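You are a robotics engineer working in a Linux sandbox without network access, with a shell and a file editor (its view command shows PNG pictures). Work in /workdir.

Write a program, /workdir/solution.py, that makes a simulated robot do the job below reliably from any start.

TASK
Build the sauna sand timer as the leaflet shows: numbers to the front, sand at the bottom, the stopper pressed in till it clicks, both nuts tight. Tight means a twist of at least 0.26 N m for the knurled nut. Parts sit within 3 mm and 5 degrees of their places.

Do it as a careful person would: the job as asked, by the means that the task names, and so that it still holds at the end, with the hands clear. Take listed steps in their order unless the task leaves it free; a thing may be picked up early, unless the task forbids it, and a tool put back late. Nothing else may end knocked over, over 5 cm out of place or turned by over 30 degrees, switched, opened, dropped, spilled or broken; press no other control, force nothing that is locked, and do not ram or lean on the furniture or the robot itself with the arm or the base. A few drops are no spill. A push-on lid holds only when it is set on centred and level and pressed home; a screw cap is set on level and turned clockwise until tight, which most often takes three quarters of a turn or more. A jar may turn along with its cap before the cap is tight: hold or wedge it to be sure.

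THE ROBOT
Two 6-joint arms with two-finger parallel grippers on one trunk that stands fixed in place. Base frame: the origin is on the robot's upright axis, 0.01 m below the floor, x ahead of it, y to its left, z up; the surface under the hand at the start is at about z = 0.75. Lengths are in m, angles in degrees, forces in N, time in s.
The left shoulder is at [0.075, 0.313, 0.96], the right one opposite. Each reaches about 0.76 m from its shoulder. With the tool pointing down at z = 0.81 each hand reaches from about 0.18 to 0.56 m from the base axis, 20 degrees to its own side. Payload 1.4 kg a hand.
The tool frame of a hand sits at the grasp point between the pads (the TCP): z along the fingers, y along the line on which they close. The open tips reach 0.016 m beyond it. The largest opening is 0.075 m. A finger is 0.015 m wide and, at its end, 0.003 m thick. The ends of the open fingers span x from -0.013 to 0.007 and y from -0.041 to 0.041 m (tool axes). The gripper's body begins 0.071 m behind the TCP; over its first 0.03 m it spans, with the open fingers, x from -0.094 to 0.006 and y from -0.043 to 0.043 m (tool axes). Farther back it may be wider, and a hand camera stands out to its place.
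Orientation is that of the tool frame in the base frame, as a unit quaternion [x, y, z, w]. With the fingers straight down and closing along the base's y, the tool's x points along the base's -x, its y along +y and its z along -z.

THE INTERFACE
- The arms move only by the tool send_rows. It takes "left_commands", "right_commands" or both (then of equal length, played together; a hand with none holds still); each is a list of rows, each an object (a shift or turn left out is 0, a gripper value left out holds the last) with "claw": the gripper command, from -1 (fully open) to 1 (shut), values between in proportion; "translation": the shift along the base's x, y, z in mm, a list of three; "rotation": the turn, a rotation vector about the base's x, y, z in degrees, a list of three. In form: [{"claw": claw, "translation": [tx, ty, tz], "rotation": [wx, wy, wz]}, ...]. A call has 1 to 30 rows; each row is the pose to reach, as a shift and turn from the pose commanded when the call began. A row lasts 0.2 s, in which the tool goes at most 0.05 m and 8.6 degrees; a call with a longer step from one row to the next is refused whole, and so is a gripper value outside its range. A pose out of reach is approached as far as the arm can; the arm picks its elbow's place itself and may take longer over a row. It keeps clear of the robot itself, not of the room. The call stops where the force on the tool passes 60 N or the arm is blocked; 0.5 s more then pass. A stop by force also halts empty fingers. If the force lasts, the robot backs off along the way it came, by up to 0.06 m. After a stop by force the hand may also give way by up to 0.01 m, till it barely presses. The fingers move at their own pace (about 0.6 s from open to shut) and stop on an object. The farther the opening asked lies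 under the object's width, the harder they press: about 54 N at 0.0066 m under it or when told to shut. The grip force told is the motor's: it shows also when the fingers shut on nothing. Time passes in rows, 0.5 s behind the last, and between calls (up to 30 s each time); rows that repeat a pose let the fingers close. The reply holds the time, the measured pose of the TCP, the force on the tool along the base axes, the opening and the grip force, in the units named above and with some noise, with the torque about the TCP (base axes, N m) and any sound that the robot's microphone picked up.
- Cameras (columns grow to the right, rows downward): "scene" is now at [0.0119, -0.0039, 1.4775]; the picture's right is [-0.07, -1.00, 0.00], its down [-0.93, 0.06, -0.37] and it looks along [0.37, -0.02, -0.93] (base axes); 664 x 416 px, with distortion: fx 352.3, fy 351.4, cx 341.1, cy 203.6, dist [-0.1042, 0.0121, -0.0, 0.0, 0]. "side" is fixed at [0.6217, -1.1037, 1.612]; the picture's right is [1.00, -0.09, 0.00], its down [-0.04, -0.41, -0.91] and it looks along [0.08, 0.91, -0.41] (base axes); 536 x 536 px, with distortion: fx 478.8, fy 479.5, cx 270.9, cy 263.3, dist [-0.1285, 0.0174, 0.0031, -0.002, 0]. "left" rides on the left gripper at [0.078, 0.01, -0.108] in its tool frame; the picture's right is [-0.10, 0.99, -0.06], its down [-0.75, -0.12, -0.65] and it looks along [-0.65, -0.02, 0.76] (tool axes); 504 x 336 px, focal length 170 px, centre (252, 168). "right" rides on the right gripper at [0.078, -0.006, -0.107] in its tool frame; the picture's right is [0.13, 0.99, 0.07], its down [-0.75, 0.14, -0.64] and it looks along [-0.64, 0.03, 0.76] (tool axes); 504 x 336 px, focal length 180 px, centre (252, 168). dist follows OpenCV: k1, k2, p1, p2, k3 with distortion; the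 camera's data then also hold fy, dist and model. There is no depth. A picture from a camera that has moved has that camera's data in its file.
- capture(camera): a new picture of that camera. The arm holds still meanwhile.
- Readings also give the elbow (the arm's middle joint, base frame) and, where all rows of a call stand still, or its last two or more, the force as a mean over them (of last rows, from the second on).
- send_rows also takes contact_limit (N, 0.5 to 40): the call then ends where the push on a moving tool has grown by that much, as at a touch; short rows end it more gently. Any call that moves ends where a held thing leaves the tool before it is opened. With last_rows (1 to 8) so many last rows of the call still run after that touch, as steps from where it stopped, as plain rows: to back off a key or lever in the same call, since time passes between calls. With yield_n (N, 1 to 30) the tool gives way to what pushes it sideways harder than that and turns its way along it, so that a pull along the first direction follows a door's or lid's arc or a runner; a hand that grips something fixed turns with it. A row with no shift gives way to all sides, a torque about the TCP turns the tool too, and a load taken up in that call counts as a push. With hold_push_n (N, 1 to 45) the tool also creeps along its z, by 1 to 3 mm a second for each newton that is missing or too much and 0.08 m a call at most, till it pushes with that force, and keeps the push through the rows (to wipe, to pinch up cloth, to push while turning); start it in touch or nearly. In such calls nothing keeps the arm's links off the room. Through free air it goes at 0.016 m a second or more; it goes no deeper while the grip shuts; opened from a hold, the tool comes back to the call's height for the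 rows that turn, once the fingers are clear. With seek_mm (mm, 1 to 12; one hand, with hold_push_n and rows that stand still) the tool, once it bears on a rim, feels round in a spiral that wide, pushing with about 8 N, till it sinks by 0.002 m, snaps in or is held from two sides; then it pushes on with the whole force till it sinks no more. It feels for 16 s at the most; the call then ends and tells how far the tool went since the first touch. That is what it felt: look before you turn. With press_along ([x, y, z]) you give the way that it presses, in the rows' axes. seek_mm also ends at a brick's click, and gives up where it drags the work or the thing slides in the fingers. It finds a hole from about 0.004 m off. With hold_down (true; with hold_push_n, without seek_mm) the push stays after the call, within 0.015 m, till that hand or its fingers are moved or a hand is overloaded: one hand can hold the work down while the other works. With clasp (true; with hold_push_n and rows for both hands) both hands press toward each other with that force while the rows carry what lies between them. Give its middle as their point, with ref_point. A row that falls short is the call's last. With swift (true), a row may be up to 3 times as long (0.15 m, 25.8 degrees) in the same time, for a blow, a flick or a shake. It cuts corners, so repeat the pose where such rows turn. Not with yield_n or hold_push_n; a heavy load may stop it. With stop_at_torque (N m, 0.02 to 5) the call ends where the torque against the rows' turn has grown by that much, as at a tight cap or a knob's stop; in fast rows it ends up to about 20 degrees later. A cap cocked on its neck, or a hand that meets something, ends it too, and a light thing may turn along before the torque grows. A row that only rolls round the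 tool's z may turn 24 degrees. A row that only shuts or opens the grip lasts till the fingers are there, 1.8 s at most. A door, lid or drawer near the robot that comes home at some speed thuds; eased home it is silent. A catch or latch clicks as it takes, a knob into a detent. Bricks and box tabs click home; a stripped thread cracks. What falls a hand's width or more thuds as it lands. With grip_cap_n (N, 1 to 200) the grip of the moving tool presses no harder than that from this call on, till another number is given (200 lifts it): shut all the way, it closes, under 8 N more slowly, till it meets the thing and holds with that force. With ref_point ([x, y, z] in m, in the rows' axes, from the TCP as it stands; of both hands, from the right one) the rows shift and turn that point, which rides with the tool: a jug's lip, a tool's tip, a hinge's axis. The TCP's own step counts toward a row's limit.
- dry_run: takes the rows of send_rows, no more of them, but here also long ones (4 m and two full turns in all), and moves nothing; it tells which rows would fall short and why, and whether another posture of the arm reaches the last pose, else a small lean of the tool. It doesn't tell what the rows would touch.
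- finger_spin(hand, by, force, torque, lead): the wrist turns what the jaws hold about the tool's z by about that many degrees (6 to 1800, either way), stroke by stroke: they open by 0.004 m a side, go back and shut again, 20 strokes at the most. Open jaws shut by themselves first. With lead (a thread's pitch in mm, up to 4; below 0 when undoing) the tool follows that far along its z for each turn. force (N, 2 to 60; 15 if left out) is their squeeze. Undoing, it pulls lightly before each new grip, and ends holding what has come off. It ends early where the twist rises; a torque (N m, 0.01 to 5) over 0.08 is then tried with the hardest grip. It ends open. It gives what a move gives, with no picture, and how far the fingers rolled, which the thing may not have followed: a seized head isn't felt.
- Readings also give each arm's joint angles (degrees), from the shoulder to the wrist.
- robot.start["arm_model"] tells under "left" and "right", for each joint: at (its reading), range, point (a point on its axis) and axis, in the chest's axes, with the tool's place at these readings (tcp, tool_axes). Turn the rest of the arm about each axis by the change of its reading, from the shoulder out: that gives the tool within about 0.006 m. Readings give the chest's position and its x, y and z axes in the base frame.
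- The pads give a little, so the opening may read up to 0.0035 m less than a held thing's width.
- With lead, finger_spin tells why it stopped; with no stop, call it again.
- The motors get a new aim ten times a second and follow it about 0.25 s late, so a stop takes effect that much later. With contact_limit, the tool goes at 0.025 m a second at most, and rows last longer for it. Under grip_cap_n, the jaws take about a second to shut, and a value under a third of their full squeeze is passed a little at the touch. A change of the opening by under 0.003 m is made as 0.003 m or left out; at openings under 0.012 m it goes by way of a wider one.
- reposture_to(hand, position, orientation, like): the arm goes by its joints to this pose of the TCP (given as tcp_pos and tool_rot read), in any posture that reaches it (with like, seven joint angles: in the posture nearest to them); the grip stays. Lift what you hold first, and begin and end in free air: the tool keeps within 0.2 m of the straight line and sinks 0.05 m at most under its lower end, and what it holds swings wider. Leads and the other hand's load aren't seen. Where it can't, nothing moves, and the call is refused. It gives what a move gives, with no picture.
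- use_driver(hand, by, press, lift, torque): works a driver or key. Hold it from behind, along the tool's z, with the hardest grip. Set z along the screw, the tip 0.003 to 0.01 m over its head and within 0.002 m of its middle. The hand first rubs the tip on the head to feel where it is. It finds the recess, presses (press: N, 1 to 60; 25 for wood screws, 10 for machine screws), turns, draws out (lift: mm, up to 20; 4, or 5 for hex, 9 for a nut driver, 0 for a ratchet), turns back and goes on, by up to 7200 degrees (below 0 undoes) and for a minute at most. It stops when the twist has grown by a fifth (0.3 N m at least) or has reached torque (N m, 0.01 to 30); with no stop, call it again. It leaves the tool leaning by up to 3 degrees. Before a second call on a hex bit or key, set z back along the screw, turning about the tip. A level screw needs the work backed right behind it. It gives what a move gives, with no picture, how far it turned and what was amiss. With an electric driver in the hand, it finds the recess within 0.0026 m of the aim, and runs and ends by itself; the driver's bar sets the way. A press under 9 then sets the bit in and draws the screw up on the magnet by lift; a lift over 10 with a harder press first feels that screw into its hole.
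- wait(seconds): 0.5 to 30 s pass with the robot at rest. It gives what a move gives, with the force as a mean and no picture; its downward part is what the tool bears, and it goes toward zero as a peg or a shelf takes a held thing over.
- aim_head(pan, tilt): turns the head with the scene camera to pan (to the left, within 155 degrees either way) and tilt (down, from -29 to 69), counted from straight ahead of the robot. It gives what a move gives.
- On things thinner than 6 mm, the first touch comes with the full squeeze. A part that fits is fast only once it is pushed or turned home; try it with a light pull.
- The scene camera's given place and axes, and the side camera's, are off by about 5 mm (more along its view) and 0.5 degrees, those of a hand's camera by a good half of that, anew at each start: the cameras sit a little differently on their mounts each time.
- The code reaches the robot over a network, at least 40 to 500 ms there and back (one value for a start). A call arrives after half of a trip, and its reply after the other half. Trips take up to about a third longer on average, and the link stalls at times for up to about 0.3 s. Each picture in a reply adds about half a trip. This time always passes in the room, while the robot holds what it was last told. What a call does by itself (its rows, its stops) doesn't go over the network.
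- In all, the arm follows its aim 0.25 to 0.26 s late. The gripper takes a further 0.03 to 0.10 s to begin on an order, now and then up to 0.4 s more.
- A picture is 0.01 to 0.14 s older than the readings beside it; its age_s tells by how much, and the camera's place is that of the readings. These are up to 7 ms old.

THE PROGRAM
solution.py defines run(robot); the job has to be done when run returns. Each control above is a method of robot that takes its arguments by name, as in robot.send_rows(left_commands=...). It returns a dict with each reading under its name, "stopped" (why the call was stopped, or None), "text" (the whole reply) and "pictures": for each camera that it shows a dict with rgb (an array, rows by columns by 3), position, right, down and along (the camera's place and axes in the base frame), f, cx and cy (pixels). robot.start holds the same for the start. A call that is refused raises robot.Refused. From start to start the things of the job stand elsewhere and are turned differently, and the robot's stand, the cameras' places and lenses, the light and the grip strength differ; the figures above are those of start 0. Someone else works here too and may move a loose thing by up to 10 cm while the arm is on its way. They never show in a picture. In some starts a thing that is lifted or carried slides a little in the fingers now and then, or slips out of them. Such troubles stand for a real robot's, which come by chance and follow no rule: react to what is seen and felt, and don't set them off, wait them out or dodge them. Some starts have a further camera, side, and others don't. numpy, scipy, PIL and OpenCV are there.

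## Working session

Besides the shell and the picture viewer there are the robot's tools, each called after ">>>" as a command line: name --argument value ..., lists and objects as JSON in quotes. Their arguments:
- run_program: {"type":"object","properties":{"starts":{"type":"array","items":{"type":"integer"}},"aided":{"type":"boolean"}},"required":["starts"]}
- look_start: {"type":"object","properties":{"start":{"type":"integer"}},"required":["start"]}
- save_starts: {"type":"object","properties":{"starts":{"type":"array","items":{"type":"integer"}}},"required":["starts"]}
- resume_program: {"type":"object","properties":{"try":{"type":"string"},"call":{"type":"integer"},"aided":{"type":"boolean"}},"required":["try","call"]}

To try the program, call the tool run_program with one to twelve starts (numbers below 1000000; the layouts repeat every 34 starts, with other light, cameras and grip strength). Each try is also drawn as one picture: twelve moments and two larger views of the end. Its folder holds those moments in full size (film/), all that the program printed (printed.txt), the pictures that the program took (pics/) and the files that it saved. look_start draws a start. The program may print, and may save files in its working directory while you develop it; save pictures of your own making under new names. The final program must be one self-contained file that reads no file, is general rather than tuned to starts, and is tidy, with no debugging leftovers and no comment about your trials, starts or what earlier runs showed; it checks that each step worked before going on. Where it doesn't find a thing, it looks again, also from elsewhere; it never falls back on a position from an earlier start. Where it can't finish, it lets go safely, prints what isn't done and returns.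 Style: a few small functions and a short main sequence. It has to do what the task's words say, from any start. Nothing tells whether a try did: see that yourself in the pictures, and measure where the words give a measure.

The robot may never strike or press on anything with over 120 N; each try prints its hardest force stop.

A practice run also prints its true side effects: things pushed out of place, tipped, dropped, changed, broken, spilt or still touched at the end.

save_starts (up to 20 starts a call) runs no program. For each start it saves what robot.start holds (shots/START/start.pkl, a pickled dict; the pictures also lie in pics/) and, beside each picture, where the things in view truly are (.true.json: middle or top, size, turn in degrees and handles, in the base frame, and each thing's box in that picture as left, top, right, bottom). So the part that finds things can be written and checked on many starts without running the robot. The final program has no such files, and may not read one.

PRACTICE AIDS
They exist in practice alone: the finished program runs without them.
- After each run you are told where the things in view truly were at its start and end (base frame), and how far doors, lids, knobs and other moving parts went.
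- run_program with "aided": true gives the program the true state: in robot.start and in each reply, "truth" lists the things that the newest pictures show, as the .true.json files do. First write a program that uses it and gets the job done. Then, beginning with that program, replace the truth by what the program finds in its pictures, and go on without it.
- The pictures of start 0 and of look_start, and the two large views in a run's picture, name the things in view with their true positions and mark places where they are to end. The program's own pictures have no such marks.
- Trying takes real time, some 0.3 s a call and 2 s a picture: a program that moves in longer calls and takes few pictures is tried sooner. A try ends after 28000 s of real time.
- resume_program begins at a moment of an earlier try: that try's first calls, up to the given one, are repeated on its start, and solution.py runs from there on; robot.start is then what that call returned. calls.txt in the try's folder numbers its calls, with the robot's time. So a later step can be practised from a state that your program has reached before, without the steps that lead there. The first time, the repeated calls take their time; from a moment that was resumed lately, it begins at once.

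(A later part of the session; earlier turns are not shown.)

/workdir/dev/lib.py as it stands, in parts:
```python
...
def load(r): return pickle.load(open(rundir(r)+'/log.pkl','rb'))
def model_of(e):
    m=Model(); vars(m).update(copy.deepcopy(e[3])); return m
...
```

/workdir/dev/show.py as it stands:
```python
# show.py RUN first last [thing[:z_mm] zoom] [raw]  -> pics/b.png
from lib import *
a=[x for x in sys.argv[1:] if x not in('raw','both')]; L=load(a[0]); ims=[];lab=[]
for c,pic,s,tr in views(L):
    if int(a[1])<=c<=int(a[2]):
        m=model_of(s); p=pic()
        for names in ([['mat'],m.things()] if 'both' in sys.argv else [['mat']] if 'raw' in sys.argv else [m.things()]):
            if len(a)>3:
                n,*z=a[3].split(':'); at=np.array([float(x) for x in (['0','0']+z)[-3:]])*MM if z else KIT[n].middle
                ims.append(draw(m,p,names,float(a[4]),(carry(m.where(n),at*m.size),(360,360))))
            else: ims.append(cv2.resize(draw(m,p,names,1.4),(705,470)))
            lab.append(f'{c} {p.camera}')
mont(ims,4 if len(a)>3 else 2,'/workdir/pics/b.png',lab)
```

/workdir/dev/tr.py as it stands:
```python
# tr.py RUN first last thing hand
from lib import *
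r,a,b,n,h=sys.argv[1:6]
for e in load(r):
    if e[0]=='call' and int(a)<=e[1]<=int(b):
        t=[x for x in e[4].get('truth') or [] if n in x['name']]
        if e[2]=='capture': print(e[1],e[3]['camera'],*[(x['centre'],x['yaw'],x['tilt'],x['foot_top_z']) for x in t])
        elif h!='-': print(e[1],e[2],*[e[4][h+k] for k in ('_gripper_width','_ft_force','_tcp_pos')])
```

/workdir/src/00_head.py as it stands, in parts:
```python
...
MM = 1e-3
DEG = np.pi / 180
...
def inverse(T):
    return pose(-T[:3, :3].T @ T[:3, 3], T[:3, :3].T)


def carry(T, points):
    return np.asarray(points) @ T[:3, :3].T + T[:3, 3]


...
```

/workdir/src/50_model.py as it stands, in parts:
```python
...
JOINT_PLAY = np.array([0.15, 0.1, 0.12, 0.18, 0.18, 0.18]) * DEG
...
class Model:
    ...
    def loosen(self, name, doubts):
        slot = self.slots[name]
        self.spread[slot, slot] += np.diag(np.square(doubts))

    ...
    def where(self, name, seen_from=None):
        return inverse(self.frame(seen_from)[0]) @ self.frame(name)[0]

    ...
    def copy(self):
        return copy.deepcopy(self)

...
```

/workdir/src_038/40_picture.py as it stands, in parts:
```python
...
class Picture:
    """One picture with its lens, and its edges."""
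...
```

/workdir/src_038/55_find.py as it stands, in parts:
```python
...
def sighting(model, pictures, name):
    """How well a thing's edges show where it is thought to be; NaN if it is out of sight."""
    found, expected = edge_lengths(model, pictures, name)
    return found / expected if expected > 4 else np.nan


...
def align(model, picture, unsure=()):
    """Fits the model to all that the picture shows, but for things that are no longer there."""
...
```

```bash
cd /workdir/dev; export OMP_NUM_THREADS=1 OPENBLAS_NUM_THREADS=1; awk '/mount spindle 2/{f=1} /mount stopper/{f=0} f' ../runs/045_start47/log.txt | grep -v confirm | cut -c1-150 | sed -n '10,120p'
```

```text
[174] held (-0.3 0.2 0.2) (-0.1 -0.1 0.0) at (-203.8 -86.8 14.7)
[174] sight spindle 2 0.68 0.69 59.95 59.35
[174] spin 1.0
[174] > insert spindle 2
[176] view 3.67
[179]    settle (-1.4 1.1 -1.6) (0.4 0.5 0.0) (-0.1 -0.3 0.2 -0.4 -0.2 0.0)
[182] held (-0.4 0.3 0.3) (-0.1 -0.1 -0.0) at (-1.6 -1.2 131.8)
[182] sight spindle 2 0.64 0.62 77.61 76.41
[183]    settle (-0.8 -0.2 -1.8) (0.0 0.1 0.2) (-0.1 -0.3 -0.0 -0.3 -0.3 -0.1)
[186] held (-0.4 0.2 0.3) (-0.1 -0.3 -0.1) at (0.1 -0.9 125.8)
[186] sight spindle 2 0.62 0.62 75.67 71.46
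[187] tap (0.0 0.0 0.0) (3.2 -1.7 2.8) (-0.4 -0.5 -0.2) (-0.3 0.9 1.3)
[188] tap (-0.4 0.4 0.0) (0.9 0.6 2.0) (-0.3 -0.2 -0.0) (-0.4 -0.3 0.7)
[189] tap (0.1 -0.8 0.0) (2.7 -1.2 2.8) (-0.2 -0.4 -0.1) (0.3 -0.3 3.1)
[190] tap (0.6 0.8 0.0) (1.3 0.4 2.1) (-0.2 -0.3 0.0) (0.1 -0.1 2.3)
[191] tap (-1.1 -0.2 0.0) (-0.2 -0.1 1.0) (-0.1 -0.2 -0.1) (-0.3 0.1 -0.3)
[191]    lower (0.2 0.1 -120.0) 5.12 (-0.3 0.1 -0.3)
[192]    lower (-0.0 0.6 -116.5) 5.59 (0.0 0.3 0.8)
[193] STUCK (2.2 -1.3 109.4) (-1.9 1.1 5.7)
[194] tap (1.0 -0.7 0.0) (3.5 -2.6 2.8) (-0.4 -0.5 -0.3) (1.3 -1.2 2.6)
[195]    settle (1.0 -0.5 0.8) (-0.2 -0.2 -0.3) (-0.0 -0.3 -0.0 -0.2 -0.0 0.0)
[198] held (0.7 0.0 -0.7) (0.0 0.8 -0.1) at (-0.2 -0.7 132.3)
[198] sight spindle 2 0.64 0.64 77.87 78.06
[199] tap (-0.0 0.0 0.0) (-0.4 0.4 -1.8) (0.0 0.2 0.2) (-0.1 -0.7 1.2)
[199]    lower (0.4 -0.4 -117.3) 3.01 (-0.1 -0.7 1.2)
[200]    lower (-1.1 0.6 -115.2) 4.94 (-0.7 -0.1 0.0)
[201]    lower (0.1 0.4 -112.0) 3.78 (0.1 0.6 0.4)
[202] STUCK (0.8 -0.8 109.6) (-0.2 0.9 5.5)
[203] tap (-0.3 -0.5 0.0) (-0.1 -0.7 -0.9) (-0.2 -0.1 0.1) (0.3 0.4 0.2)
[203]    lower (0.1 0.7 -118.2) 3.78 (0.3 0.4 0.2)
[204]    lower (-0.8 1.0 -115.1) 4.69 (0.6 -0.4 0.2)
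[205] STUCK (4.8 -1.2 109.7) (-1.3 1.0 4.4)
[206] tap (0.7 0.3 0.0) (3.2 -0.3 0.2) (-0.1 -0.4 0.0) (0.2 -0.4 0.8)
[206]    lower (-3.2 0.3 -119.3) 4.83 (0.2 -0.4 0.8)
[207]    lower (-2.5 0.9 -116.1) 5.62 (0.2 0.2 1.0)
[208]    lower (-2.8 0.9 -105.3) 6.79 (0.6 0.5 0.0)
[209]    lower (-2.8 0.7 -69.7) 7.23 (1.2 0.5 0.2)
[210]    lower (-2.0 0.4 -33.5) 7.0 (0.0 0.3 0.8)
[211]    lower (-1.4 0.5 0.7) 6.32 (0.0 0.0 1.5)
[216] sight spindle 2 0.66 0.66 70.4 70.09
[216] placed True (-56.3 -3.3 20.0) (-0.1 -0.0) base (0.3 32.6 -0.0)
[216] > mount crossbar 9.6 min
[221] > take crossbar
[221] grip crossbar left 0.84 0.84 42.84 54.0
[226] sight crossbar 0.89 0.9 152.75 155.87
[227]    settle (0.4 0.3 0.2) (-0.0 -0.2 0.0) (0.0 0.1 -0.3 0.4 -0.1 0.0)
[229] sight crossbar 0.87 0.88 134.26 135.57
[230]    settle (-0.8 -0.0 2.0) (-0.2 0.2 -0.2) (0.0 0.3 -0.4 0.2 0.1 0.1)
[231]    settle (0.4 -0.1 1.8) (-0.1 -0.3 0.0) (0.0 0.5 -0.6 0.4 0.0 0.1)
[232]    settle (-3.0 1.6 -4.2) (0.5 0.4 0.0) (-0.1 0.5 -1.0 0.5 -0.1 0.0)
[233]    settle (-1.3 1.6 -2.9) (0.0 0.5 0.2) (0.0 0.4 -1.2 0.5 -0.0 -0.1)
[234]    settle (1.3 -2.4 3.0) (-0.2 -0.4 -0.1) (-0.1 0.5 -0.9 0.5 -0.0 -0.0)
[235]    settle (1.5 -1.7 1.8) (-0.1 -0.3 -0.1) (-0.1 0.4 -0.6 0.4 -0.1 0.0)
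[235] ! take crossbar the left hand is held back
[235] ! mount crossbar the left hand is held back
[235] > back_off
[237] > mount crossbar 10.4 min
[241] > search_for crossbar
[244] sight crossbar 0.87 0.87 76.59 76.8
[244] > take crossbar
[244] grip crossbar left 0.84 0.84 42.83 54.0
[250] sight crossbar 0.89 0.9 156.39 157.53
[251]    settle (0.3 -1.2 3.1) (-0.3 -0.4 -0.2) (-0.1 0.4 -0.4 0.5 0.1 0.1)
[253] sight crossbar 0.87 0.88 137.46 139.11
[254]    settle (-1.5 1.0 -2.6) (0.3 0.4 0.2) (-0.1 0.3 -0.4 0.2 -0.1 -0.0)
[255]    settle (-0.4 0.6 -2.2) (0.1 0.0 0.1) (-0.1 0.2 -0.5 0.4 -0.1 -0.0)
[256]    settle (-1.1 0.3 0.3) (0.3 0.2 0.1) (-0.2 0.2 -0.3 0.0 -0.3 -0.1)
[257] width 42.83 42.2 34.0
[260] held (-1.2 -0.5 -0.5) (0.0 -0.3 -0.4) at (220.3 71.5 -87.8)
[260] sight crossbar 0.84 0.84 126.76 126.82
[260] spin 0.94
[260] > insert crossbar
[261] TEXT ['stopped in row 6 (left hand): the held thing left the tool; the commanded pose is now the measured one']
[261] ! insert crossbar stopped in row 6 (left hand): the held thing left the tool; the commanded pose is now the measured one
[261] ! mount crossbar stopped in row 6 (left hand): the held thing left the tool; the commanded pose is now the measured one
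[261] > back_off
[262] > mount crossbar 11.4 min
[266] missing crossbar -0.04
[266] > locate crossbar
[266] < locate crossbar True
[266] > search_for crossbar
[269] sight crossbar 0.52 0.84 48.55 79.52
[269] SHIFTED crossbar (-2.4 -4.0 4.3) (-0.1 -4.3 -1.0)
[269] > take crossbar
[269] grip crossbar left 0.93 0.93 42.82 66.0
[275] sight crossbar 0.91 0.91 169.48 169.85
[276]    settle (-0.0 -0.5 1.9) (-0.2 -0.3 0.1) (-0.1 0.4 -0.5 0.4 -0.1 -0.1)
[278] sight crossbar 0.91 0.91 161.79 161.78
[279]    settle (-0.0 -0.9 0.7) (-0.1 0.0 -0.1) (-0.1 0.4 -0.4 0.4 -0.0 -0.1)
[280] width 42.82 42.2 34.0
[283] held (-0.6 -0.2 -0.2) (0.2 -0.0 0.0) at (194.5 55.5 -87.8)
[283] sight crossbar 0.9 0.9 160.75 160.81
[283] spin 0.96
[283] > insert crossbar
[285] view 2.95
[287]    settle (-1.7 0.9 -1.4) (-0.1 0.4 0.1) (0.2 0.1 -0.4 0.0 0.2 0.0)
[290] held (-0.6 -0.2 -0.1) (0.1 0.0 -0.0) at (-1.2 -1.2 34.6)
[290] sight crossbar 0.74 0.73 194.62 193.8
[291]    settle (-0.1 -1.4 -1.2) (0.2 -0.1 0.0) (-0.0 0.0 -0.5 0.2 0.1 -0.1)
[294] held (-0.7 -0.2 0.0) (0.1 -0.0 -0.0) at (1.1 -0.5 29.0)
[294] sight crossbar 0.72 0.72 191.72 193.31
[295] tap (0.0 0.0 0.0) (0.3 0.9 1.0) (0.2 -0.2 -0.2) (-0.1 -0.2 0.2)
[295]    lower (-0.3 -0.9 -23.2) 6.52 (-0.1 -0.2 0.2)
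[296]    lower (0.2 -1.0 -18.2) 5.62 (-0.5 0.0 -0.6)
[297]    lower (-0.9 -0.0 -6.3) 5.77 (-0.2 -0.3 -0.8)
[298]    lower (-0.9 -0.0 -0.1) 5.83 (0.0 0.1 0.3)
[303] sight crossbar 0.74 0.74 210.92 210.91
[303] placed True (0.5 -2.5 120.2) (0.0 -0.3) base (0.0 32.7 -0.0)
```

```bash
cd /workdir/dev; export OMP_NUM_THREADS=1 OPENBLAS_NUM_THREADS=1; python tr.py 045_start47 222 280 crossbar left | grep -v wait; python show.py 045_start47 226 258 crossbar 2
```

```text
222 send_rows 0.0593 [0.8, -0.3, -0.2] [0.3065, 0.5427, 1.003]
223 send_rows 0.0593 [-1.7, 1.4, -0.9] [0.5766, 0.1596, 0.9735]
224 send_rows 0.0593 [2.1, -1.6, 1.1] [0.5376, -0.0624, 0.8371]
226 left ([0.564, -0.065, 0.773], -31.0, 0, [0.767, 0.78])
227 send_rows 0.0593 [-0.9, -0.6, 0.5] [0.5347, -0.0641, 0.8044]
229 left ([0.564, -0.065, 0.773], -31.0, 0, [0.767, 0.78])
230 send_rows 0.0593 [-0.5, -0.4, 0.0] [0.534, -0.0649, 0.7988]
231 send_rows 0.0593 [0.5, -0.2, 1.2] [0.535, -0.0649, 0.7986]
232 send_rows 0.0593 [-1.5, 0.3, 1.3] [0.5317, -0.0633, 0.7922]
233 send_rows 0.0593 [-1.5, 2.3, 0.2] [0.5334, -0.0631, 0.7935]
234 send_rows 0.0593 [0.9, 0.7, 0.5] [0.5357, -0.0669, 0.7995]
235 send_rows 0.0593 [-0.1, 0.3, 0.4] [0.5359, -0.0662, 0.7982]
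236 send_rows 0.0673 [0.7, 0.9, 0.2] [0.5364, -0.0661, 0.7971]
237 send_rows 0.0673 [0.3, 0.1, -0.5] [0.5341, -0.0631, 0.8209]
238 send_rows 0.0673 [1.6, -1.0, 1.0] [0.5604, 0.2821, 0.9824]
239 send_rows 0.0673 [0.9, 1.0, -0.1] [0.3076, 0.5437, 1.0003]
241 scene ([0.564, -0.065, 0.773], -31.0, 0, [0.767, 0.78])
242 send_rows 0.0673 [0.2, 1.0, 0.3] [0.3076, 0.5437, 1.0002]
244 right ([0.564, -0.065, 0.773], -31.0, 0, [0.767, 0.78])
245 send_rows 0.0673 [2.1, 0.0, 1.1] [0.3076, 0.5436, 1.0002]
246 send_rows 0.0583 [-0.2, 0.3, -0.3] [0.3064, 0.5432, 1.0001]
247 send_rows 0.0583 [-3.0, 2.4, -0.9] [0.5758, 0.163, 0.9717]
248 send_rows 0.0583 [0.9, 0.2, 0.9] [0.5378, -0.0627, 0.8374]
250 left ([0.564, -0.065, 0.773], -31.0, 0, [0.767, 0.78])
251 send_rows 0.0583 [-0.3, -0.2, 0.5] [0.5347, -0.0654, 0.8075]
253 left ([0.564, -0.065, 0.773], -31.0, 0, [0.767, 0.78])
254 send_rows 0.0583 [0.0, 0.9, 0.2] [0.5334, -0.0638, 0.7941]
255 send_rows 0.0583 [-0.1, 0.7, 0.6] [0.5344, -0.064, 0.7945]
256 send_rows 0.0583 [-1.0, 0.0, 0.4] [0.5336, -0.0643, 0.7968]
257 send_rows 0.0422 [-0.1, -1.0, 0.4] [0.535, -0.0649, 0.7975]
258 send_rows 0.0422 [0.1, 1.1, -1.6] [0.5315, -0.0609, 0.8198]
260 left ([0.56, -0.062, 0.794], -30.0, 2, [0.785, 0.804])
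261 send_rows 0.0 [1.1, 0.4, 0.3] [0.5323, -0.0602, 0.932]
262 send_rows 0.0 [1.1, -0.6, 0.6] [0.5344, -0.058, 0.9802]
263 send_rows 0.0 [2.0, 1.0, 1.5] [0.4507, 0.4661, 1.0113]
264 send_rows 0.0 [0.4, 0.4, 0.9] [0.306, 0.5447, 1.0019]
266 scene ([0.543, -0.044, 0.773], -30.0, 7, [0.759, 0.788])
267 send_rows 0.0 [1.1, 0.7, 0.5] [0.3055, 0.5445, 1.0019]
269 right ([0.543, -0.044, 0.773], -30.0, 7, [0.759, 0.788])
270 send_rows 0.0 [0.8, 1.3, -0.6] [0.3055, 0.5445, 1.0019]
271 send_rows 0.059 [1.0, 0.7, 1.6] [0.3054, 0.544, 1.0015]
272 send_rows 0.059 [-1.7, 0.7, -1.4] [0.5532, 0.0842, 0.9616]
273 send_rows 0.059 [0.4, -0.2, 0.8] [0.5199, -0.0413, 0.831]
275 left ([0.543, -0.044, 0.773], -30.0, 7, [0.759, 0.788])
276 send_rows 0.059 [0.7, 0.9, 1.0] [0.5151, -0.0434, 0.8031]
278 left ([0.543, -0.044, 0.773], -30.0, 7, [0.759, 0.788])
279 send_rows 0.059 [-0.8, 0.8, 0.7] [0.5154, -0.044, 0.794]
280 send_rows 0.0422 [0.9, -0.3, 4.6] [0.5164, -0.0439, 0.7937]
```

View /workdir/pics/b.png

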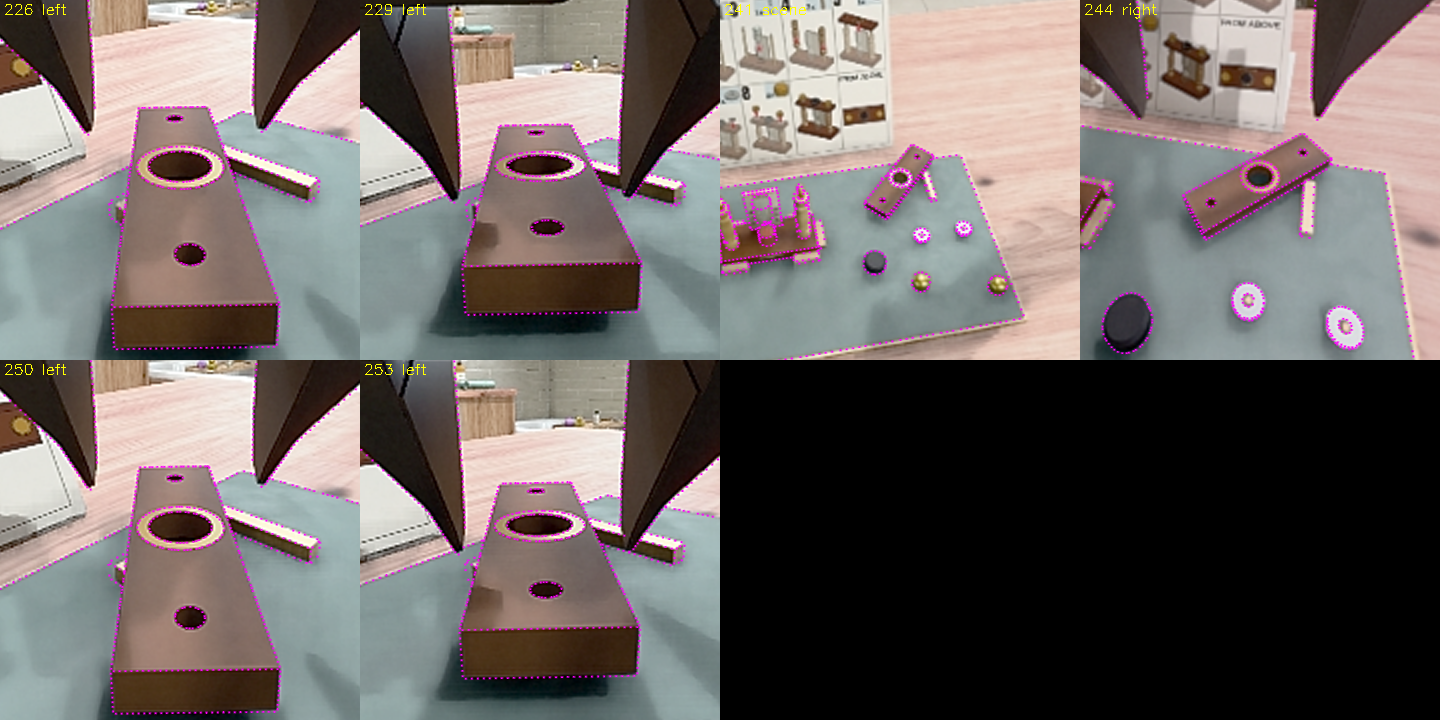

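```bash
cd /workdir/dev; awk -F'[][]' '($2>=455 && $2<=500) || ($2>=595 && $2<=607) || ($2>=690 && $2<=740)' ../runs/045_start47/log.txt | grep -v -e confirm -e sight | cut -c1-130
```

```text
[457] held (-0.4 -0.7 0.0) (0.1 0.1 -0.1) at (-1.2 -2.9 16.2)
[458]    settle (1.0 -0.2 0.2) (-0.0 0.1 0.0) (0.0 -0.1 -0.2 -0.4 0.3 0.0)
[461] held (-0.3 -0.6 -0.1) (0.1 -0.1 -0.1) at (0.8 0.4 12.8)
[462] tap (0.0 0.0 0.0) (-0.6 -0.2 1.8) (0.1 -0.2 0.1) (-0.7 1.2 3.8)
[463] turned (0.9 2.4 7.9) (-2.9 1.9 5.3)
[464] pull 0.42 (-1.1 0.9 0.5)
[465] pull 0.33 (-0.8 -0.2 -1.1)
[466] pull 0.41 (0.7 -0.8 -3.9)
[471] TRUE scale [0.461, 0.14, 0.818] 6
[472] placed True (-56.3 -2.6 146.9) (-0.1 0.4) base (0.4 31.8 -0.0)
[472] > tighten nut 1 21.5 min
[472] stroke left 224 82.0
[478]  nut True (-56.1 -2.2 146.7)
[479]    settle (-1.2 0.1 -1.1) (0.1 0.2 0.1) (-0.1 -0.0 -0.2 -0.0 -0.1 -0.1)
[482]  turned 0.02 (0.0 0.9 1.8) (1.2 0.8 -0.1)
[486]    settle (0.4 0.1 0.1) (0.1 -0.1 0.1) (-0.1 -0.0 -0.1 -0.0 -0.1 -0.2)
[489]  turned 0.06 (1.3 0.0 2.5) (0.6 0.8 -0.4)
[493]    settle (1.5 -1.3 1.1) (0.2 -0.2 -0.3) (-0.2 -0.2 0.2 -0.2 -0.3 -0.2)
[494]    settle (-1.0 0.2 -0.1) (0.2 -0.0 0.2) (-0.3 -0.1 0.1 -0.2 -0.4 -0.4)
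[497]  turned 0.01 (-0.6 0.0 0.7) (0.4 1.6 -0.6)
[595]    settle (0.2 -1.8 -0.9) (-0.0 -0.3 -0.0) (-0.2 -0.3 -0.2 -0.1 -0.1 -1.0)
[598] held (-0.7 -0.4 -0.0) (0.3 -0.6 -0.1) at (2.0 -0.3 11.7)
[599] tap (0.0 0.0 0.0) (0.5 0.3 1.8) (0.1 0.1 0.1) (-0.7 -0.4 0.8)
[600] turned (0.7 0.3 7.3) (-0.5 0.8 4.6)
[601] pull 0.67 (-0.2 1.2 -4.7)
[607] placed True (56.0 -2.4 146.5) (-0.1 0.0) base (-0.3 32.2 -0.0)
[607] > tighten nut 2 32.1 min
[607] stroke left 224 82.0
[690] TRUE scale [0.461, 0.14, 0.818] 6
[690]  nut True (56.0 -2.2 140.3)
[691]    settle (0.1 -0.2 1.9) (0.1 -0.3 0.2) (-0.0 -0.2 -0.1 -0.2 -0.0 -1.0)
[694]  turned 0.02 (0.0 1.6 0.6) (0.7 0.5 0.2)
[698]    settle (1.1 -1.5 1.0) (-0.1 -0.3 -0.3) (-0.1 -0.2 0.1 -0.1 -0.1 -0.9)
[699]    settle (0.5 -0.1 1.3) (-0.2 0.3 0.0) (-0.0 -0.4 0.6 -0.5 0.1 -0.8)
[701] TEXT ['stopped in row 7 (left hand): the torque grew by the amount asked; the commanded pose is now the measured one']
[703]  wind -0.02 (-0.1 -0.3 0.6)
[704]  wind -0.02 (-0.4 0.2 -0.9)
[705]  wind -0.02 (1.0 -0.9 -0.6)
[705] wound 10 False 0.02 0.04 140.33
[709]    settle (-1.2 0.2 0.5) (-0.4 -0.1 -0.2) (-0.0 0.0 -0.0 -0.1 0.2 -0.7)
[712] TEXT ['stopped in row 8 (left hand): the held thing left the tool; the commanded pose is now the measured one']
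[714]  wind -0.02 (0.6 -0.4 0.7)
[715]  wind -0.0 (0.9 -0.9 -0.3)
[715] wound 11 False 0.04 0.04 140.33
[721]  nut True (56.0 -2.2 139.1)
[722]    settle (-0.2 1.5 -3.2) (0.3 0.2 -0.7) (0.1 -0.1 -0.3 0.2 0.1 -0.2)
[723]    settle (0.5 -0.3 0.2) (0.1 -0.2 -0.2) (0.0 -0.1 -0.2 0.2 -0.0 -0.1)
[725] TEXT ['stopped in row 13 (left hand): the held thing left the tool; the commanded pose is now the measured one']
[727]  wind -0.02 (0.6 0.5 -0.8)
[728]  wind -0.03 (-0.2 0.9 0.2)
[729]  wind -0.03 (1.6 0.0 0.2)
[729] wound 12 False 0.01 0.04 139.1
[733]    settle (0.2 -0.5 -0.3) (0.1 -0.1 -0.2) (-0.1 -0.2 -0.1 0.2 -0.1 -0.1)
[735] TEXT ['stopped in row 13 (left hand): the torque grew by the amount asked; the commanded pose is now the measured one']
[737]  wind 0.21 (-1.1 -0.8 0.0)
[738]  wind 0.54 (-0.1 -2.7 0.1)
[738] wound 13 True 0.59 0.04 139.1
```

```bash
cd /workdir/dev; export OMP_NUM_THREADS=1 OPENBLAS_NUM_THREADS=1; python tr.py 045_start47 688 741 nut left | grep -v wait | cut -c1-170; python show.py 045_start47 689 722 "nut 2" 3 both
```

```text
688 send_rows 0.0464 [0.6, -1.5, -0.4] [0.4457, 0.0654, 0.9222]
690 left ([0.461, 0.14, 0.818], -75.0, 6, [0.766, 0.869]) ([0.448, 0.08, 0.903], -30.0, 0, [0.895, 0.912]) ([0.421, 0.185, 0.902], 165.0, 0, [0.893, 0.911])
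691 send_rows 0.0464 [0.0, 0.8, 0.0] [0.4448, 0.0689, 0.9205]
692 send_rows 0.0242 [0.2, -0.1, 3.1] [0.4448, 0.0683, 0.9192]
693 send_rows 0.0242 [2.4, -2.6, 3.1] [0.447, 0.0681, 0.9187]
694 send_rows 0.0242 [0.0, 1.6, 0.6] [0.4466, 0.0656, 0.9189]
695 send_rows 0.0463 [1.3, -0.6, 0.5] [0.4464, 0.0657, 0.9189]
696 send_rows 0.0463 [-1.6, 0.0, -1.2] [0.4443, 0.0675, 0.9215]
697 send_rows 0.0463 [0.9, -0.6, 0.7] [0.4468, 0.0654, 0.9205]
698 send_rows 0.0463 [0.1, 0.3, -0.1] [0.4457, 0.0673, 0.9195]
699 send_rows 0.0463 [0.7, 0.9, 0.2] [0.4453, 0.0688, 0.9196]
700 send_rows 0.0241 [-0.9, 1.3, 0.0] [0.4443, 0.0687, 0.9151]
701 send_rows 0.0241 [1.8, 0.4, 3.0] [0.4453, 0.0698, 0.9154]
702 send_rows 0.0241 [2.6, -2.0, 1.6] [0.4455, 0.0702, 0.9155]
703 send_rows 0.0241 [-0.1, -0.3, 0.6] [0.445, 0.0698, 0.9153]
704 send_rows 0.0241 [-0.4, 0.2, -0.9] [0.4451, 0.0702, 0.9153]
705 send_rows 0.0241 [1.0, -0.9, -0.6] [0.4452, 0.0703, 0.9154]
706 send_rows 0.0241 [1.3, -0.8, 3.2] [0.4456, 0.0709, 0.9154]
707 send_rows 0.0461 [-0.9, 0.3, -0.3] [0.4451, 0.0701, 0.9154]
708 send_rows 0.0461 [1.8, -1.5, 0.6] [0.4438, 0.0665, 0.9198]
709 send_rows 0.0461 [0.3, 0.2, 0.6] [0.4435, 0.0691, 0.919]
710 send_rows 0.024 [0.7, -0.1, 1.8] [0.4441, 0.0696, 0.918]
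711 send_rows 0.0242 [1.4, -2.1, 3.1] [0.4474, 0.0655, 0.918]
712 send_rows 0.0 [-2.0, -1.4, -1.3] [0.4368, 0.0578, 0.9169]
713 send_rows 0.0 [-0.9, -0.5, 0.4] [0.4333, 0.056, 0.9168]
714 send_rows 0.0 [0.6, -0.4, 0.7] [0.4332, 0.0559, 0.9167]
715 send_rows 0.0 [0.9, -0.9, -0.3] [0.4328, 0.0563, 0.9167]
716 send_rows 0.0 [-0.2, 0.0, -0.5] [0.4317, 0.0554, 0.9165]
717 send_rows 0.0455 [-1.5, 0.6, -0.4] [0.4317, 0.0559, 0.9164]
718 send_rows 0.0455 [1.3, -0.4, 0.6] [0.4458, 0.067, 0.9228]
719 send_rows 0.0455 [2.5, -2.0, 0.6] [0.4455, 0.0672, 0.9199]
721 left ([0.461, 0.14, 0.818], -76.0, 6, [0.766, 0.869]) ([0.448, 0.081, 0.902], -70.0, 0, [0.893, 0.911]) ([0.421, 0.186, 0.902], 165.0, 0, [0.893, 0.911])
722 send_rows 0.0455 [0.7, -0.4, 0.4] [0.4441, 0.0706, 0.9143]
723 send_rows 0.0455 [-0.4, 0.3, 0.6] [0.4447, 0.0688, 0.9178]
724 send_rows 0.0241 [1.2, -0.3, 3.6] [0.4446, 0.0685, 0.917]
725 send_rows 0.0 [-0.9, 0.3, -0.1] [0.4551, 0.0646, 0.9208]
726 send_rows 0.0 [0.8, -0.3, -1.1] [0.4606, 0.0636, 0.9219]
727 send_rows 0.0 [0.6, 0.5, -0.8] [0.4608, 0.0631, 0.9219]
728 send_rows 0.0 [-0.2, 0.9, 0.2] [0.4614, 0.063, 0.9229]
729 send_rows 0.0 [1.6, 0.0, 0.2] [0.4614, 0.0626, 0.9229]
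730 send_rows 0.0 [0.9, -0.5, 0.0] [0.4623, 0.0636, 0.9233]
731 send_rows 0.046 [-0.1, 0.4, 0.4] [0.4622, 0.0637, 0.9232]
732 send_rows 0.046 [0.1, -0.9, -0.8] [0.4455, 0.0682, 0.919]
733 send_rows 0.046 [0.7, 0.2, 0.7] [0.4446, 0.0688, 0.9169]
734 send_rows 0.0244 [0.4, 0.5, 0.5] [0.4441, 0.069, 0.9142]
735 send_rows 0.0239 [-0.6, 1.9, -0.7] [0.4525, 0.0707, 0.9144]
736 send_rows 0.0236 [1.3, 0.0, 0.9] [0.4527, 0.0708, 0.9146]
737 send_rows 0.0236 [-1.1, -0.8, 0.0] [0.4526, 0.0709, 0.9146]
738 send_rows 0.0236 [-0.1, -2.7, 0.1] [0.452, 0.07, 0.9144]
739 send_rows 0.0236 [2.5, -2.8, 0.1] [0.4522, 0.0698, 0.9148]
740 send_rows 0.0456 [0.5, -0.7, -0.3] [0.452, 0.0697, 0.9145]
741 send_rows 0.0456 [-2.4, 1.5, -0.8] [0.4496, 0.0704, 0.9507]
```

View /workdir/pics/b.png

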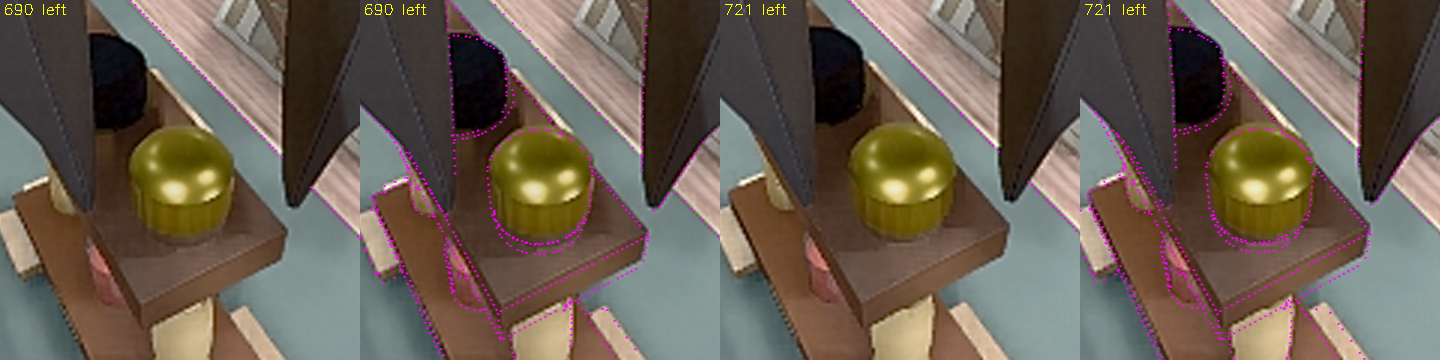

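```bash
cd /workdir/dev; export OMP_NUM_THREADS=1 OPENBLAS_NUM_THREADS=1; cat > m3.py <<'E'
from lib import *
np.set_printoptions(precision=1,suppress=True,linewidth=200)
L=load('045_start47'); h='left'
for i,e in enumerate(L):
    if e[0]=='call' and 472<=e[1]<=741:
        n='nut 1' if e[1]<571 else 'nut 2'
        if 571<=e[1]<607: continue
        s=next(x for x in L[i:] if x[0]=='snap' and x[2]=='send'); m=model_of(s)
        if e[2]=='send_rows' and (e[3].get('grip_cap_n') or e[3].get('stop_at_torque')):
            rel=inverse(m.where(h))@m.where(n)
            print(e[1],'shut' if e[3].get('grip_cap_n') else '    turn',carry(rel,(0,0,0.0115))/MM, e[4][h+'_gripper_width'],end=' ' if 'stop' not in e[4]['text'] else ' STOP ')
        elif e[2]=='send_rows' and 'claw' in e[3].get(h+'_commands',[{}])[0]: print()
        elif e[2]=='capture':
            p=Picture(h,e[4]['pictures'][h]); t=m.copy(); t.loosen(h+' play',JOINT_PLAY*5); align(t,p)
            print(e[1],'sight',*[f'{x} {sighting(m,[p],x):.2f}/{sighting(t,[p],x):.2f}' for x in (n,'crossbar','base','board','left finger 1')],(t.where(n,h)-m.where(n,h))[:3,3]/MM, m.values[h+' play']/DEG,t.values[h+' play']/DEG)
E
python m3.py
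```

```text
Traceback (most recent call last):
  File "/workdir/dev/m3.py", line 14, in <module>
    p=Picture(h,e[4]['pictures'][h]); t=m.copy(); t.loosen(h+' play',JOINT_PLAY*5); align(t,p)
                ~~~~~~~~~~~~~~~~^^^
KeyError: 'left'
```

```bash
cd /workdir/dev; export OMP_NUM_THREADS=1 OPENBLAS_NUM_THREADS=1; sed -i 's/472<=e\[1\]<=741/474<=e[1]<=740/; s/571<=e\[1\]<607/571<=e[1]<609/' m3.py; python m3.py | cut -c1-230
```

```text
478 sight nut 1 0.56/0.76 crossbar 0.53/0.77 base 0.74/0.80 board 0.79/0.85 left finger 1 0.93/0.94 [-1.6 -0.6  0.3] [ 0.  -0.1 -0.1 -0.1  0.1 -0.2] [ 0.3 -0.1 -0.1 -0.   0.1 -0.1]
480 shut [ 0.1 -1.3  4.2] 0.0242 481     turn [-1.1 -0.6  4.3] 0.0242 482     turn [-1.1 -0.6  4.3] 0.0242 
487 shut [ 0.1 -0.   6.6] 0.0245 488     turn [-0.9  0.   6.3] 0.0245 489     turn [-0.9  0.   6.3] 0.0245 
495 shut [-0.2 -0.7  5.1] 0.0241 496     turn [-1.7  0.6  4.6] 0.0241 497     turn [-1.7  0.6  4.6] 0.0241 
502 sight nut 1 0.59/0.76 crossbar 0.57/0.76 base 0.71/0.80 board 0.80/0.86 left finger 1 0.94/0.94 [-1.4 -0.5  0.2] [-0.   0.1 -0.1 -0.1  0.2 -0.1] [ 0.2  0.2 -0.2 -0.   0.2  0. ]
504 shut [ 0.1 -0.5  5.6] 0.0242 505     turn [-1.  -0.1  5.9] 0.0242 506     turn [-1.  -0.1  5.9] 0.0242 
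511 shut [0.1 0.2 7.1] 0.024 512     turn [0.1 0.6 6.9] 0.024 513     turn [0.1 0.6 6.9] 0.024 
518 shut [0.5 0.1 6.5] 0.0244 519     turn [-0.3  0.2  6.4] 0.0244 520     turn [-0.3  0.2  6.4] 0.0244 
525 sight nut 1 0.61/0.76 crossbar 0.41/0.73 base 0.64/0.86 board 0.76/0.86 left finger 1 0.94/0.94 [-1.8 -0.6  0.3] [-0.1  0.1 -0.  -0.2  0.1 -0.1] [ 0.2  0.1 -0.1 -0.1  0.1 -0.1]
528 shut [-1.1 -0.2  4.6] 0.0244 529     turn [-2.6  0.7  4.2] 0.0244 530     turn [-2.6  0.7  4.2] 0.0244 
535 shut [ 0.6 -0.2  6.1] 0.024 536     turn [0.2 0.7 5.3] 0.024 537     turn [0.2 0.7 5.3] 0.024 
542 shut [-0.3  0.5  7.8] 0.0242 543     turn [-1.9  0.9  7.7] 0.0242 544     turn [-1.9  0.9  7.7] 0.0242 
549 sight nut 1 0.59/0.75 crossbar 0.37/0.76 base 0.61/0.81 board 0.78/0.86 left finger 1 0.93/0.93 [-1.7 -0.6  0.2] [-0.1  0.1 -0.  -0.2  0.1 -0.1] [ 0.1  0.1 -0.1 -0.2  0.  -0.2]
551 shut [ 0.5 -0.7  6. ] 0.0241 552     turn [-1.1  0.   6.2] 0.0241 553     turn [-1.1  0.   6.2] 0.0241 
558 shut [-0.8  0.4  6.5] 0.0245 559     turn [-2.   0.2  6.1] 0.0245 560     turn [-2.   0.2  6.1] 0.0245 STOP 561 shut [-1.9  0.3  6.1] 0.0242 

613 sight nut 2 0.48/0.73 crossbar 0.52/0.78 base 0.67/0.75 board 0.77/0.87 left finger 1 0.84/0.84 [-1.9 -0.6  0.1] [ 0.   0.   0.1 -0.1  0.  -0.1] [ 0.3 -0.   0.1 -0.1  0.  -0.1]
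616 shut [-0.1 -0.2  5.8] 0.0245 617     turn [-0.3  0.1  5.1] 0.0245 618     turn [-0.3  0.1  5.1] 0.0245 
623 shut [0.3 0.4 8.6] 0.0241 624     turn [0.3 0.  8.4] 0.0241 625     turn [0.3 0.  8.4] 0.024 
630 shut [ 0.5 -0.2  4.8] 0.0242 631     turn [-0.4 -0.9  4.7] 0.0242 632     turn [-0.4 -0.9  4.7] 0.0242 
637 sight nut 2 0.50/0.80 crossbar 0.44/0.76 base 0.65/0.73 board 0.77/0.88 left finger 1 0.87/0.87 [-1.9 -0.6  0.3] [ 0.   0.1  0.  -0.1  0.1 -0. ] [ 0.3  0.1 -0.  -0.   0.1 -0. ]
639 shut [-0.3  0.   8.5] 0.024 640     turn [-1.3  0.1  9.1] 0.024 641     turn [-1.3  0.1  9.1] 0.024 
647 shut [-0.  -0.5  3.8] 0.0244 648     turn [-1.2 -0.2  3.4] 0.0244 649     turn [-1.2 -0.2  3.4] 0.0244 
657 shut [0.4 0.2 4.2] 0.0242 658     turn [-0.5 -0.5  4.4] 0.0242 659     turn [-0.5 -0.5  4.4] 0.0242 
664 sight nut 2 0.52/0.75 crossbar 0.39/0.75 base 0.56/0.74 board 0.73/0.87 left finger 1 0.87/0.87 [-2.2 -0.7  0.3] [ 0.   0.1  0.  -0.1  0.1 -0.1] [ 0.3  0.1  0.  -0.1  0.1 -0.1]
666 shut [ 0.5 -0.4  7.8] 0.0242 667     turn [-0.6 -0.1  8. ] 0.0242 668     turn [-0.6 -0.1  8. ] 0.0242 
675 shut [1.2 0.2 6.3] 0.024 676     turn [ 0.1 -0.3  6. ] 0.024 677     turn [ 0.1 -0.3  6. ] 0.024 
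683 shut [0.  0.1 8.8] 0.0244 684     turn [-0.9 -0.4  8.8] 0.0244 685     turn [-0.9 -0.4  8.8] 0.0244 
690 sight nut 2 0.61/0.73 crossbar 0.43/0.74 base 0.65/0.74 board 0.78/0.86 left finger 1 0.89/0.89 [-1.8 -0.6  0.2] [ 0.   0.1  0.  -0.2  0.  -0.1] [ 0.3  0.   0.1 -0.2  0.1 -0. ]
692 shut [-0.6  0.3  8.7] 0.0242 693     turn [-1.5 -0.   8.9] 0.0242 694     turn [-1.5 -0.   8.9] 0.0242 
700 shut [-0.6 -0.4  4.9] 0.0241 701     turn [-0.  -0.7  5.5] 0.0241 STOP 702 shut [-0.3 -0.6  5.6] 0.0241 
710 shut [ 0.5 -0.8  7.4] 0.024 711     turn [10.5  0.5  4.9] 0.0242 712     turn [10.5  0.5  4.9] 0.0 STOP 713 shut [14.2  1.3  4.1] 0.0 
721 sight nut 2 0.56/0.73 crossbar 0.39/0.75 base 0.58/0.74 board 0.73/0.88 left finger 1 0.86/0.86 [-2.1 -0.6  0.3] [-0.   0.1  0.  -0.1  0.  -0.1] [ 0.2  0.1  0.  -0.1 -0.  -0.1]
724 shut [-0.5  0.5  7.5] 0.0241 725     turn [10.6  2.3  9.5] 0.0 STOP 726 shut [16.1  3.1  8.8] 0.0 
734 shut [-0.7 -0.1  5.1] 0.0244 735     turn [ 6.3 -1.5  4.4] 0.0239 STOP 736 shut [ 6.4 -1.5  4.6] 0.0236 
```

```bash
cd /workdir/runs; for d in */; do f=$d/log.txt; [ -f $f ] || f=$d/printed.txt; if grep -q "pull" $f 2>/dev/null; then echo == $d; grep -E -B2 "\] pull" $f | grep -E "tap|turned|pull" | cut -c1-110 | head -24; grep "TRUE scale" $f | cut -c1-50 | awk '{printf "%s%s ", $1, $NF}'; echo; fi; done
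```

```text
== 028_start28/
[595] turned (3.6 6.8 8.1) (1.0 -0.1 -30.7) (-2.1 -2.8 1.9) 9.83
[596] pulled (5.2 4.1 18.5) (0.1 -1.3 -30.8) (-2.0 -1.0 -1.3) -1.59
[615] turned (4.6 6.3 8.3) (1.2 -0.5 -30.7) (1.1 -1.2 -0.6) 9.52
[616] pulled (6.1 4.1 18.0) (0.5 -1.5 -30.7) (-0.7 -2.1 -1.0) -2.68
[637] pulled (-0.6 1.0 15.8) (0.2 0.2 0.3) (-1.1 -1.0 -1.0) -4.29
[657] turned (2.5 6.8 7.9) (1.6 0.9 -29.3) (-1.9 -3.4 2.0) 8.96
[658] pulled (4.1 3.5 19.2) (0.6 -0.4 -29.4) (-1.0 -1.1 -0.9) -1.57
[673] pulled (-0.1 -0.0 16.9) (-0.4 -0.2 -29.0) (-1.3 -0.8 -0.9) -6.82
[694] turned (1.6 2.8 8.2) (1.3 0.7 -28.9) (-2.3 -1.1 2.5) 10.08
[695] pulled (2.0 -0.8 9.6) (-0.2 -0.1 -29.6) (-0.5 0.0 -5.1) -10.32

== 040_start28/
[427] tap (0.0 0.0 0.0) (-0.2 0.3 2.8) (0.0 -0.2 -0.1) (-1.1 0.5 4.2)
[428] turned (-0.9 0.1 9.0) (0.8 -0.3 1.7)
[429] pull 0.04 (-1.7 -3.2 -3.9)
[430] pull 0.36 (-1.2 -1.5 -4.3)
[625] tap (0.0 0.0 0.0) (0.5 0.4 2.3) (0.1 -0.2 0.0) (0.7 -0.5 2.7)
[626] turned (0.0 1.2 8.1) (-1.0 -0.2 3.9)
[627] pull 0.79 (-1.5 -0.7 -4.8)
[55]2 [435]5 [598]5 [618]4 
== 045_start47/
[462] tap (0.0 0.0 0.0) (-0.6 -0.2 1.8) (0.1 -0.2 0.1) (-0.7 1.2 3.8)
[463] turned (0.9 2.4 7.9) (-2.9 1.9 5.3)
[464] pull 0.42 (-1.1 0.9 0.5)
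[465] pull 0.33 (-0.8 -0.2 -1.1)
[466] pull 0.41 (0.7 -0.8 -3.9)
[599] tap (0.0 0.0 0.0) (0.5 0.3 1.8) (0.1 0.1 0.1) (-0.7 -0.4 0.8)
[600] turned (0.7 0.3 7.3) (-0.5 0.8 4.6)
[601] pull 0.67 (-0.2 1.2 -4.7)
[70]0 [471]6 [502]6 [637]6 [690]6 [763]5 [766]0 
```

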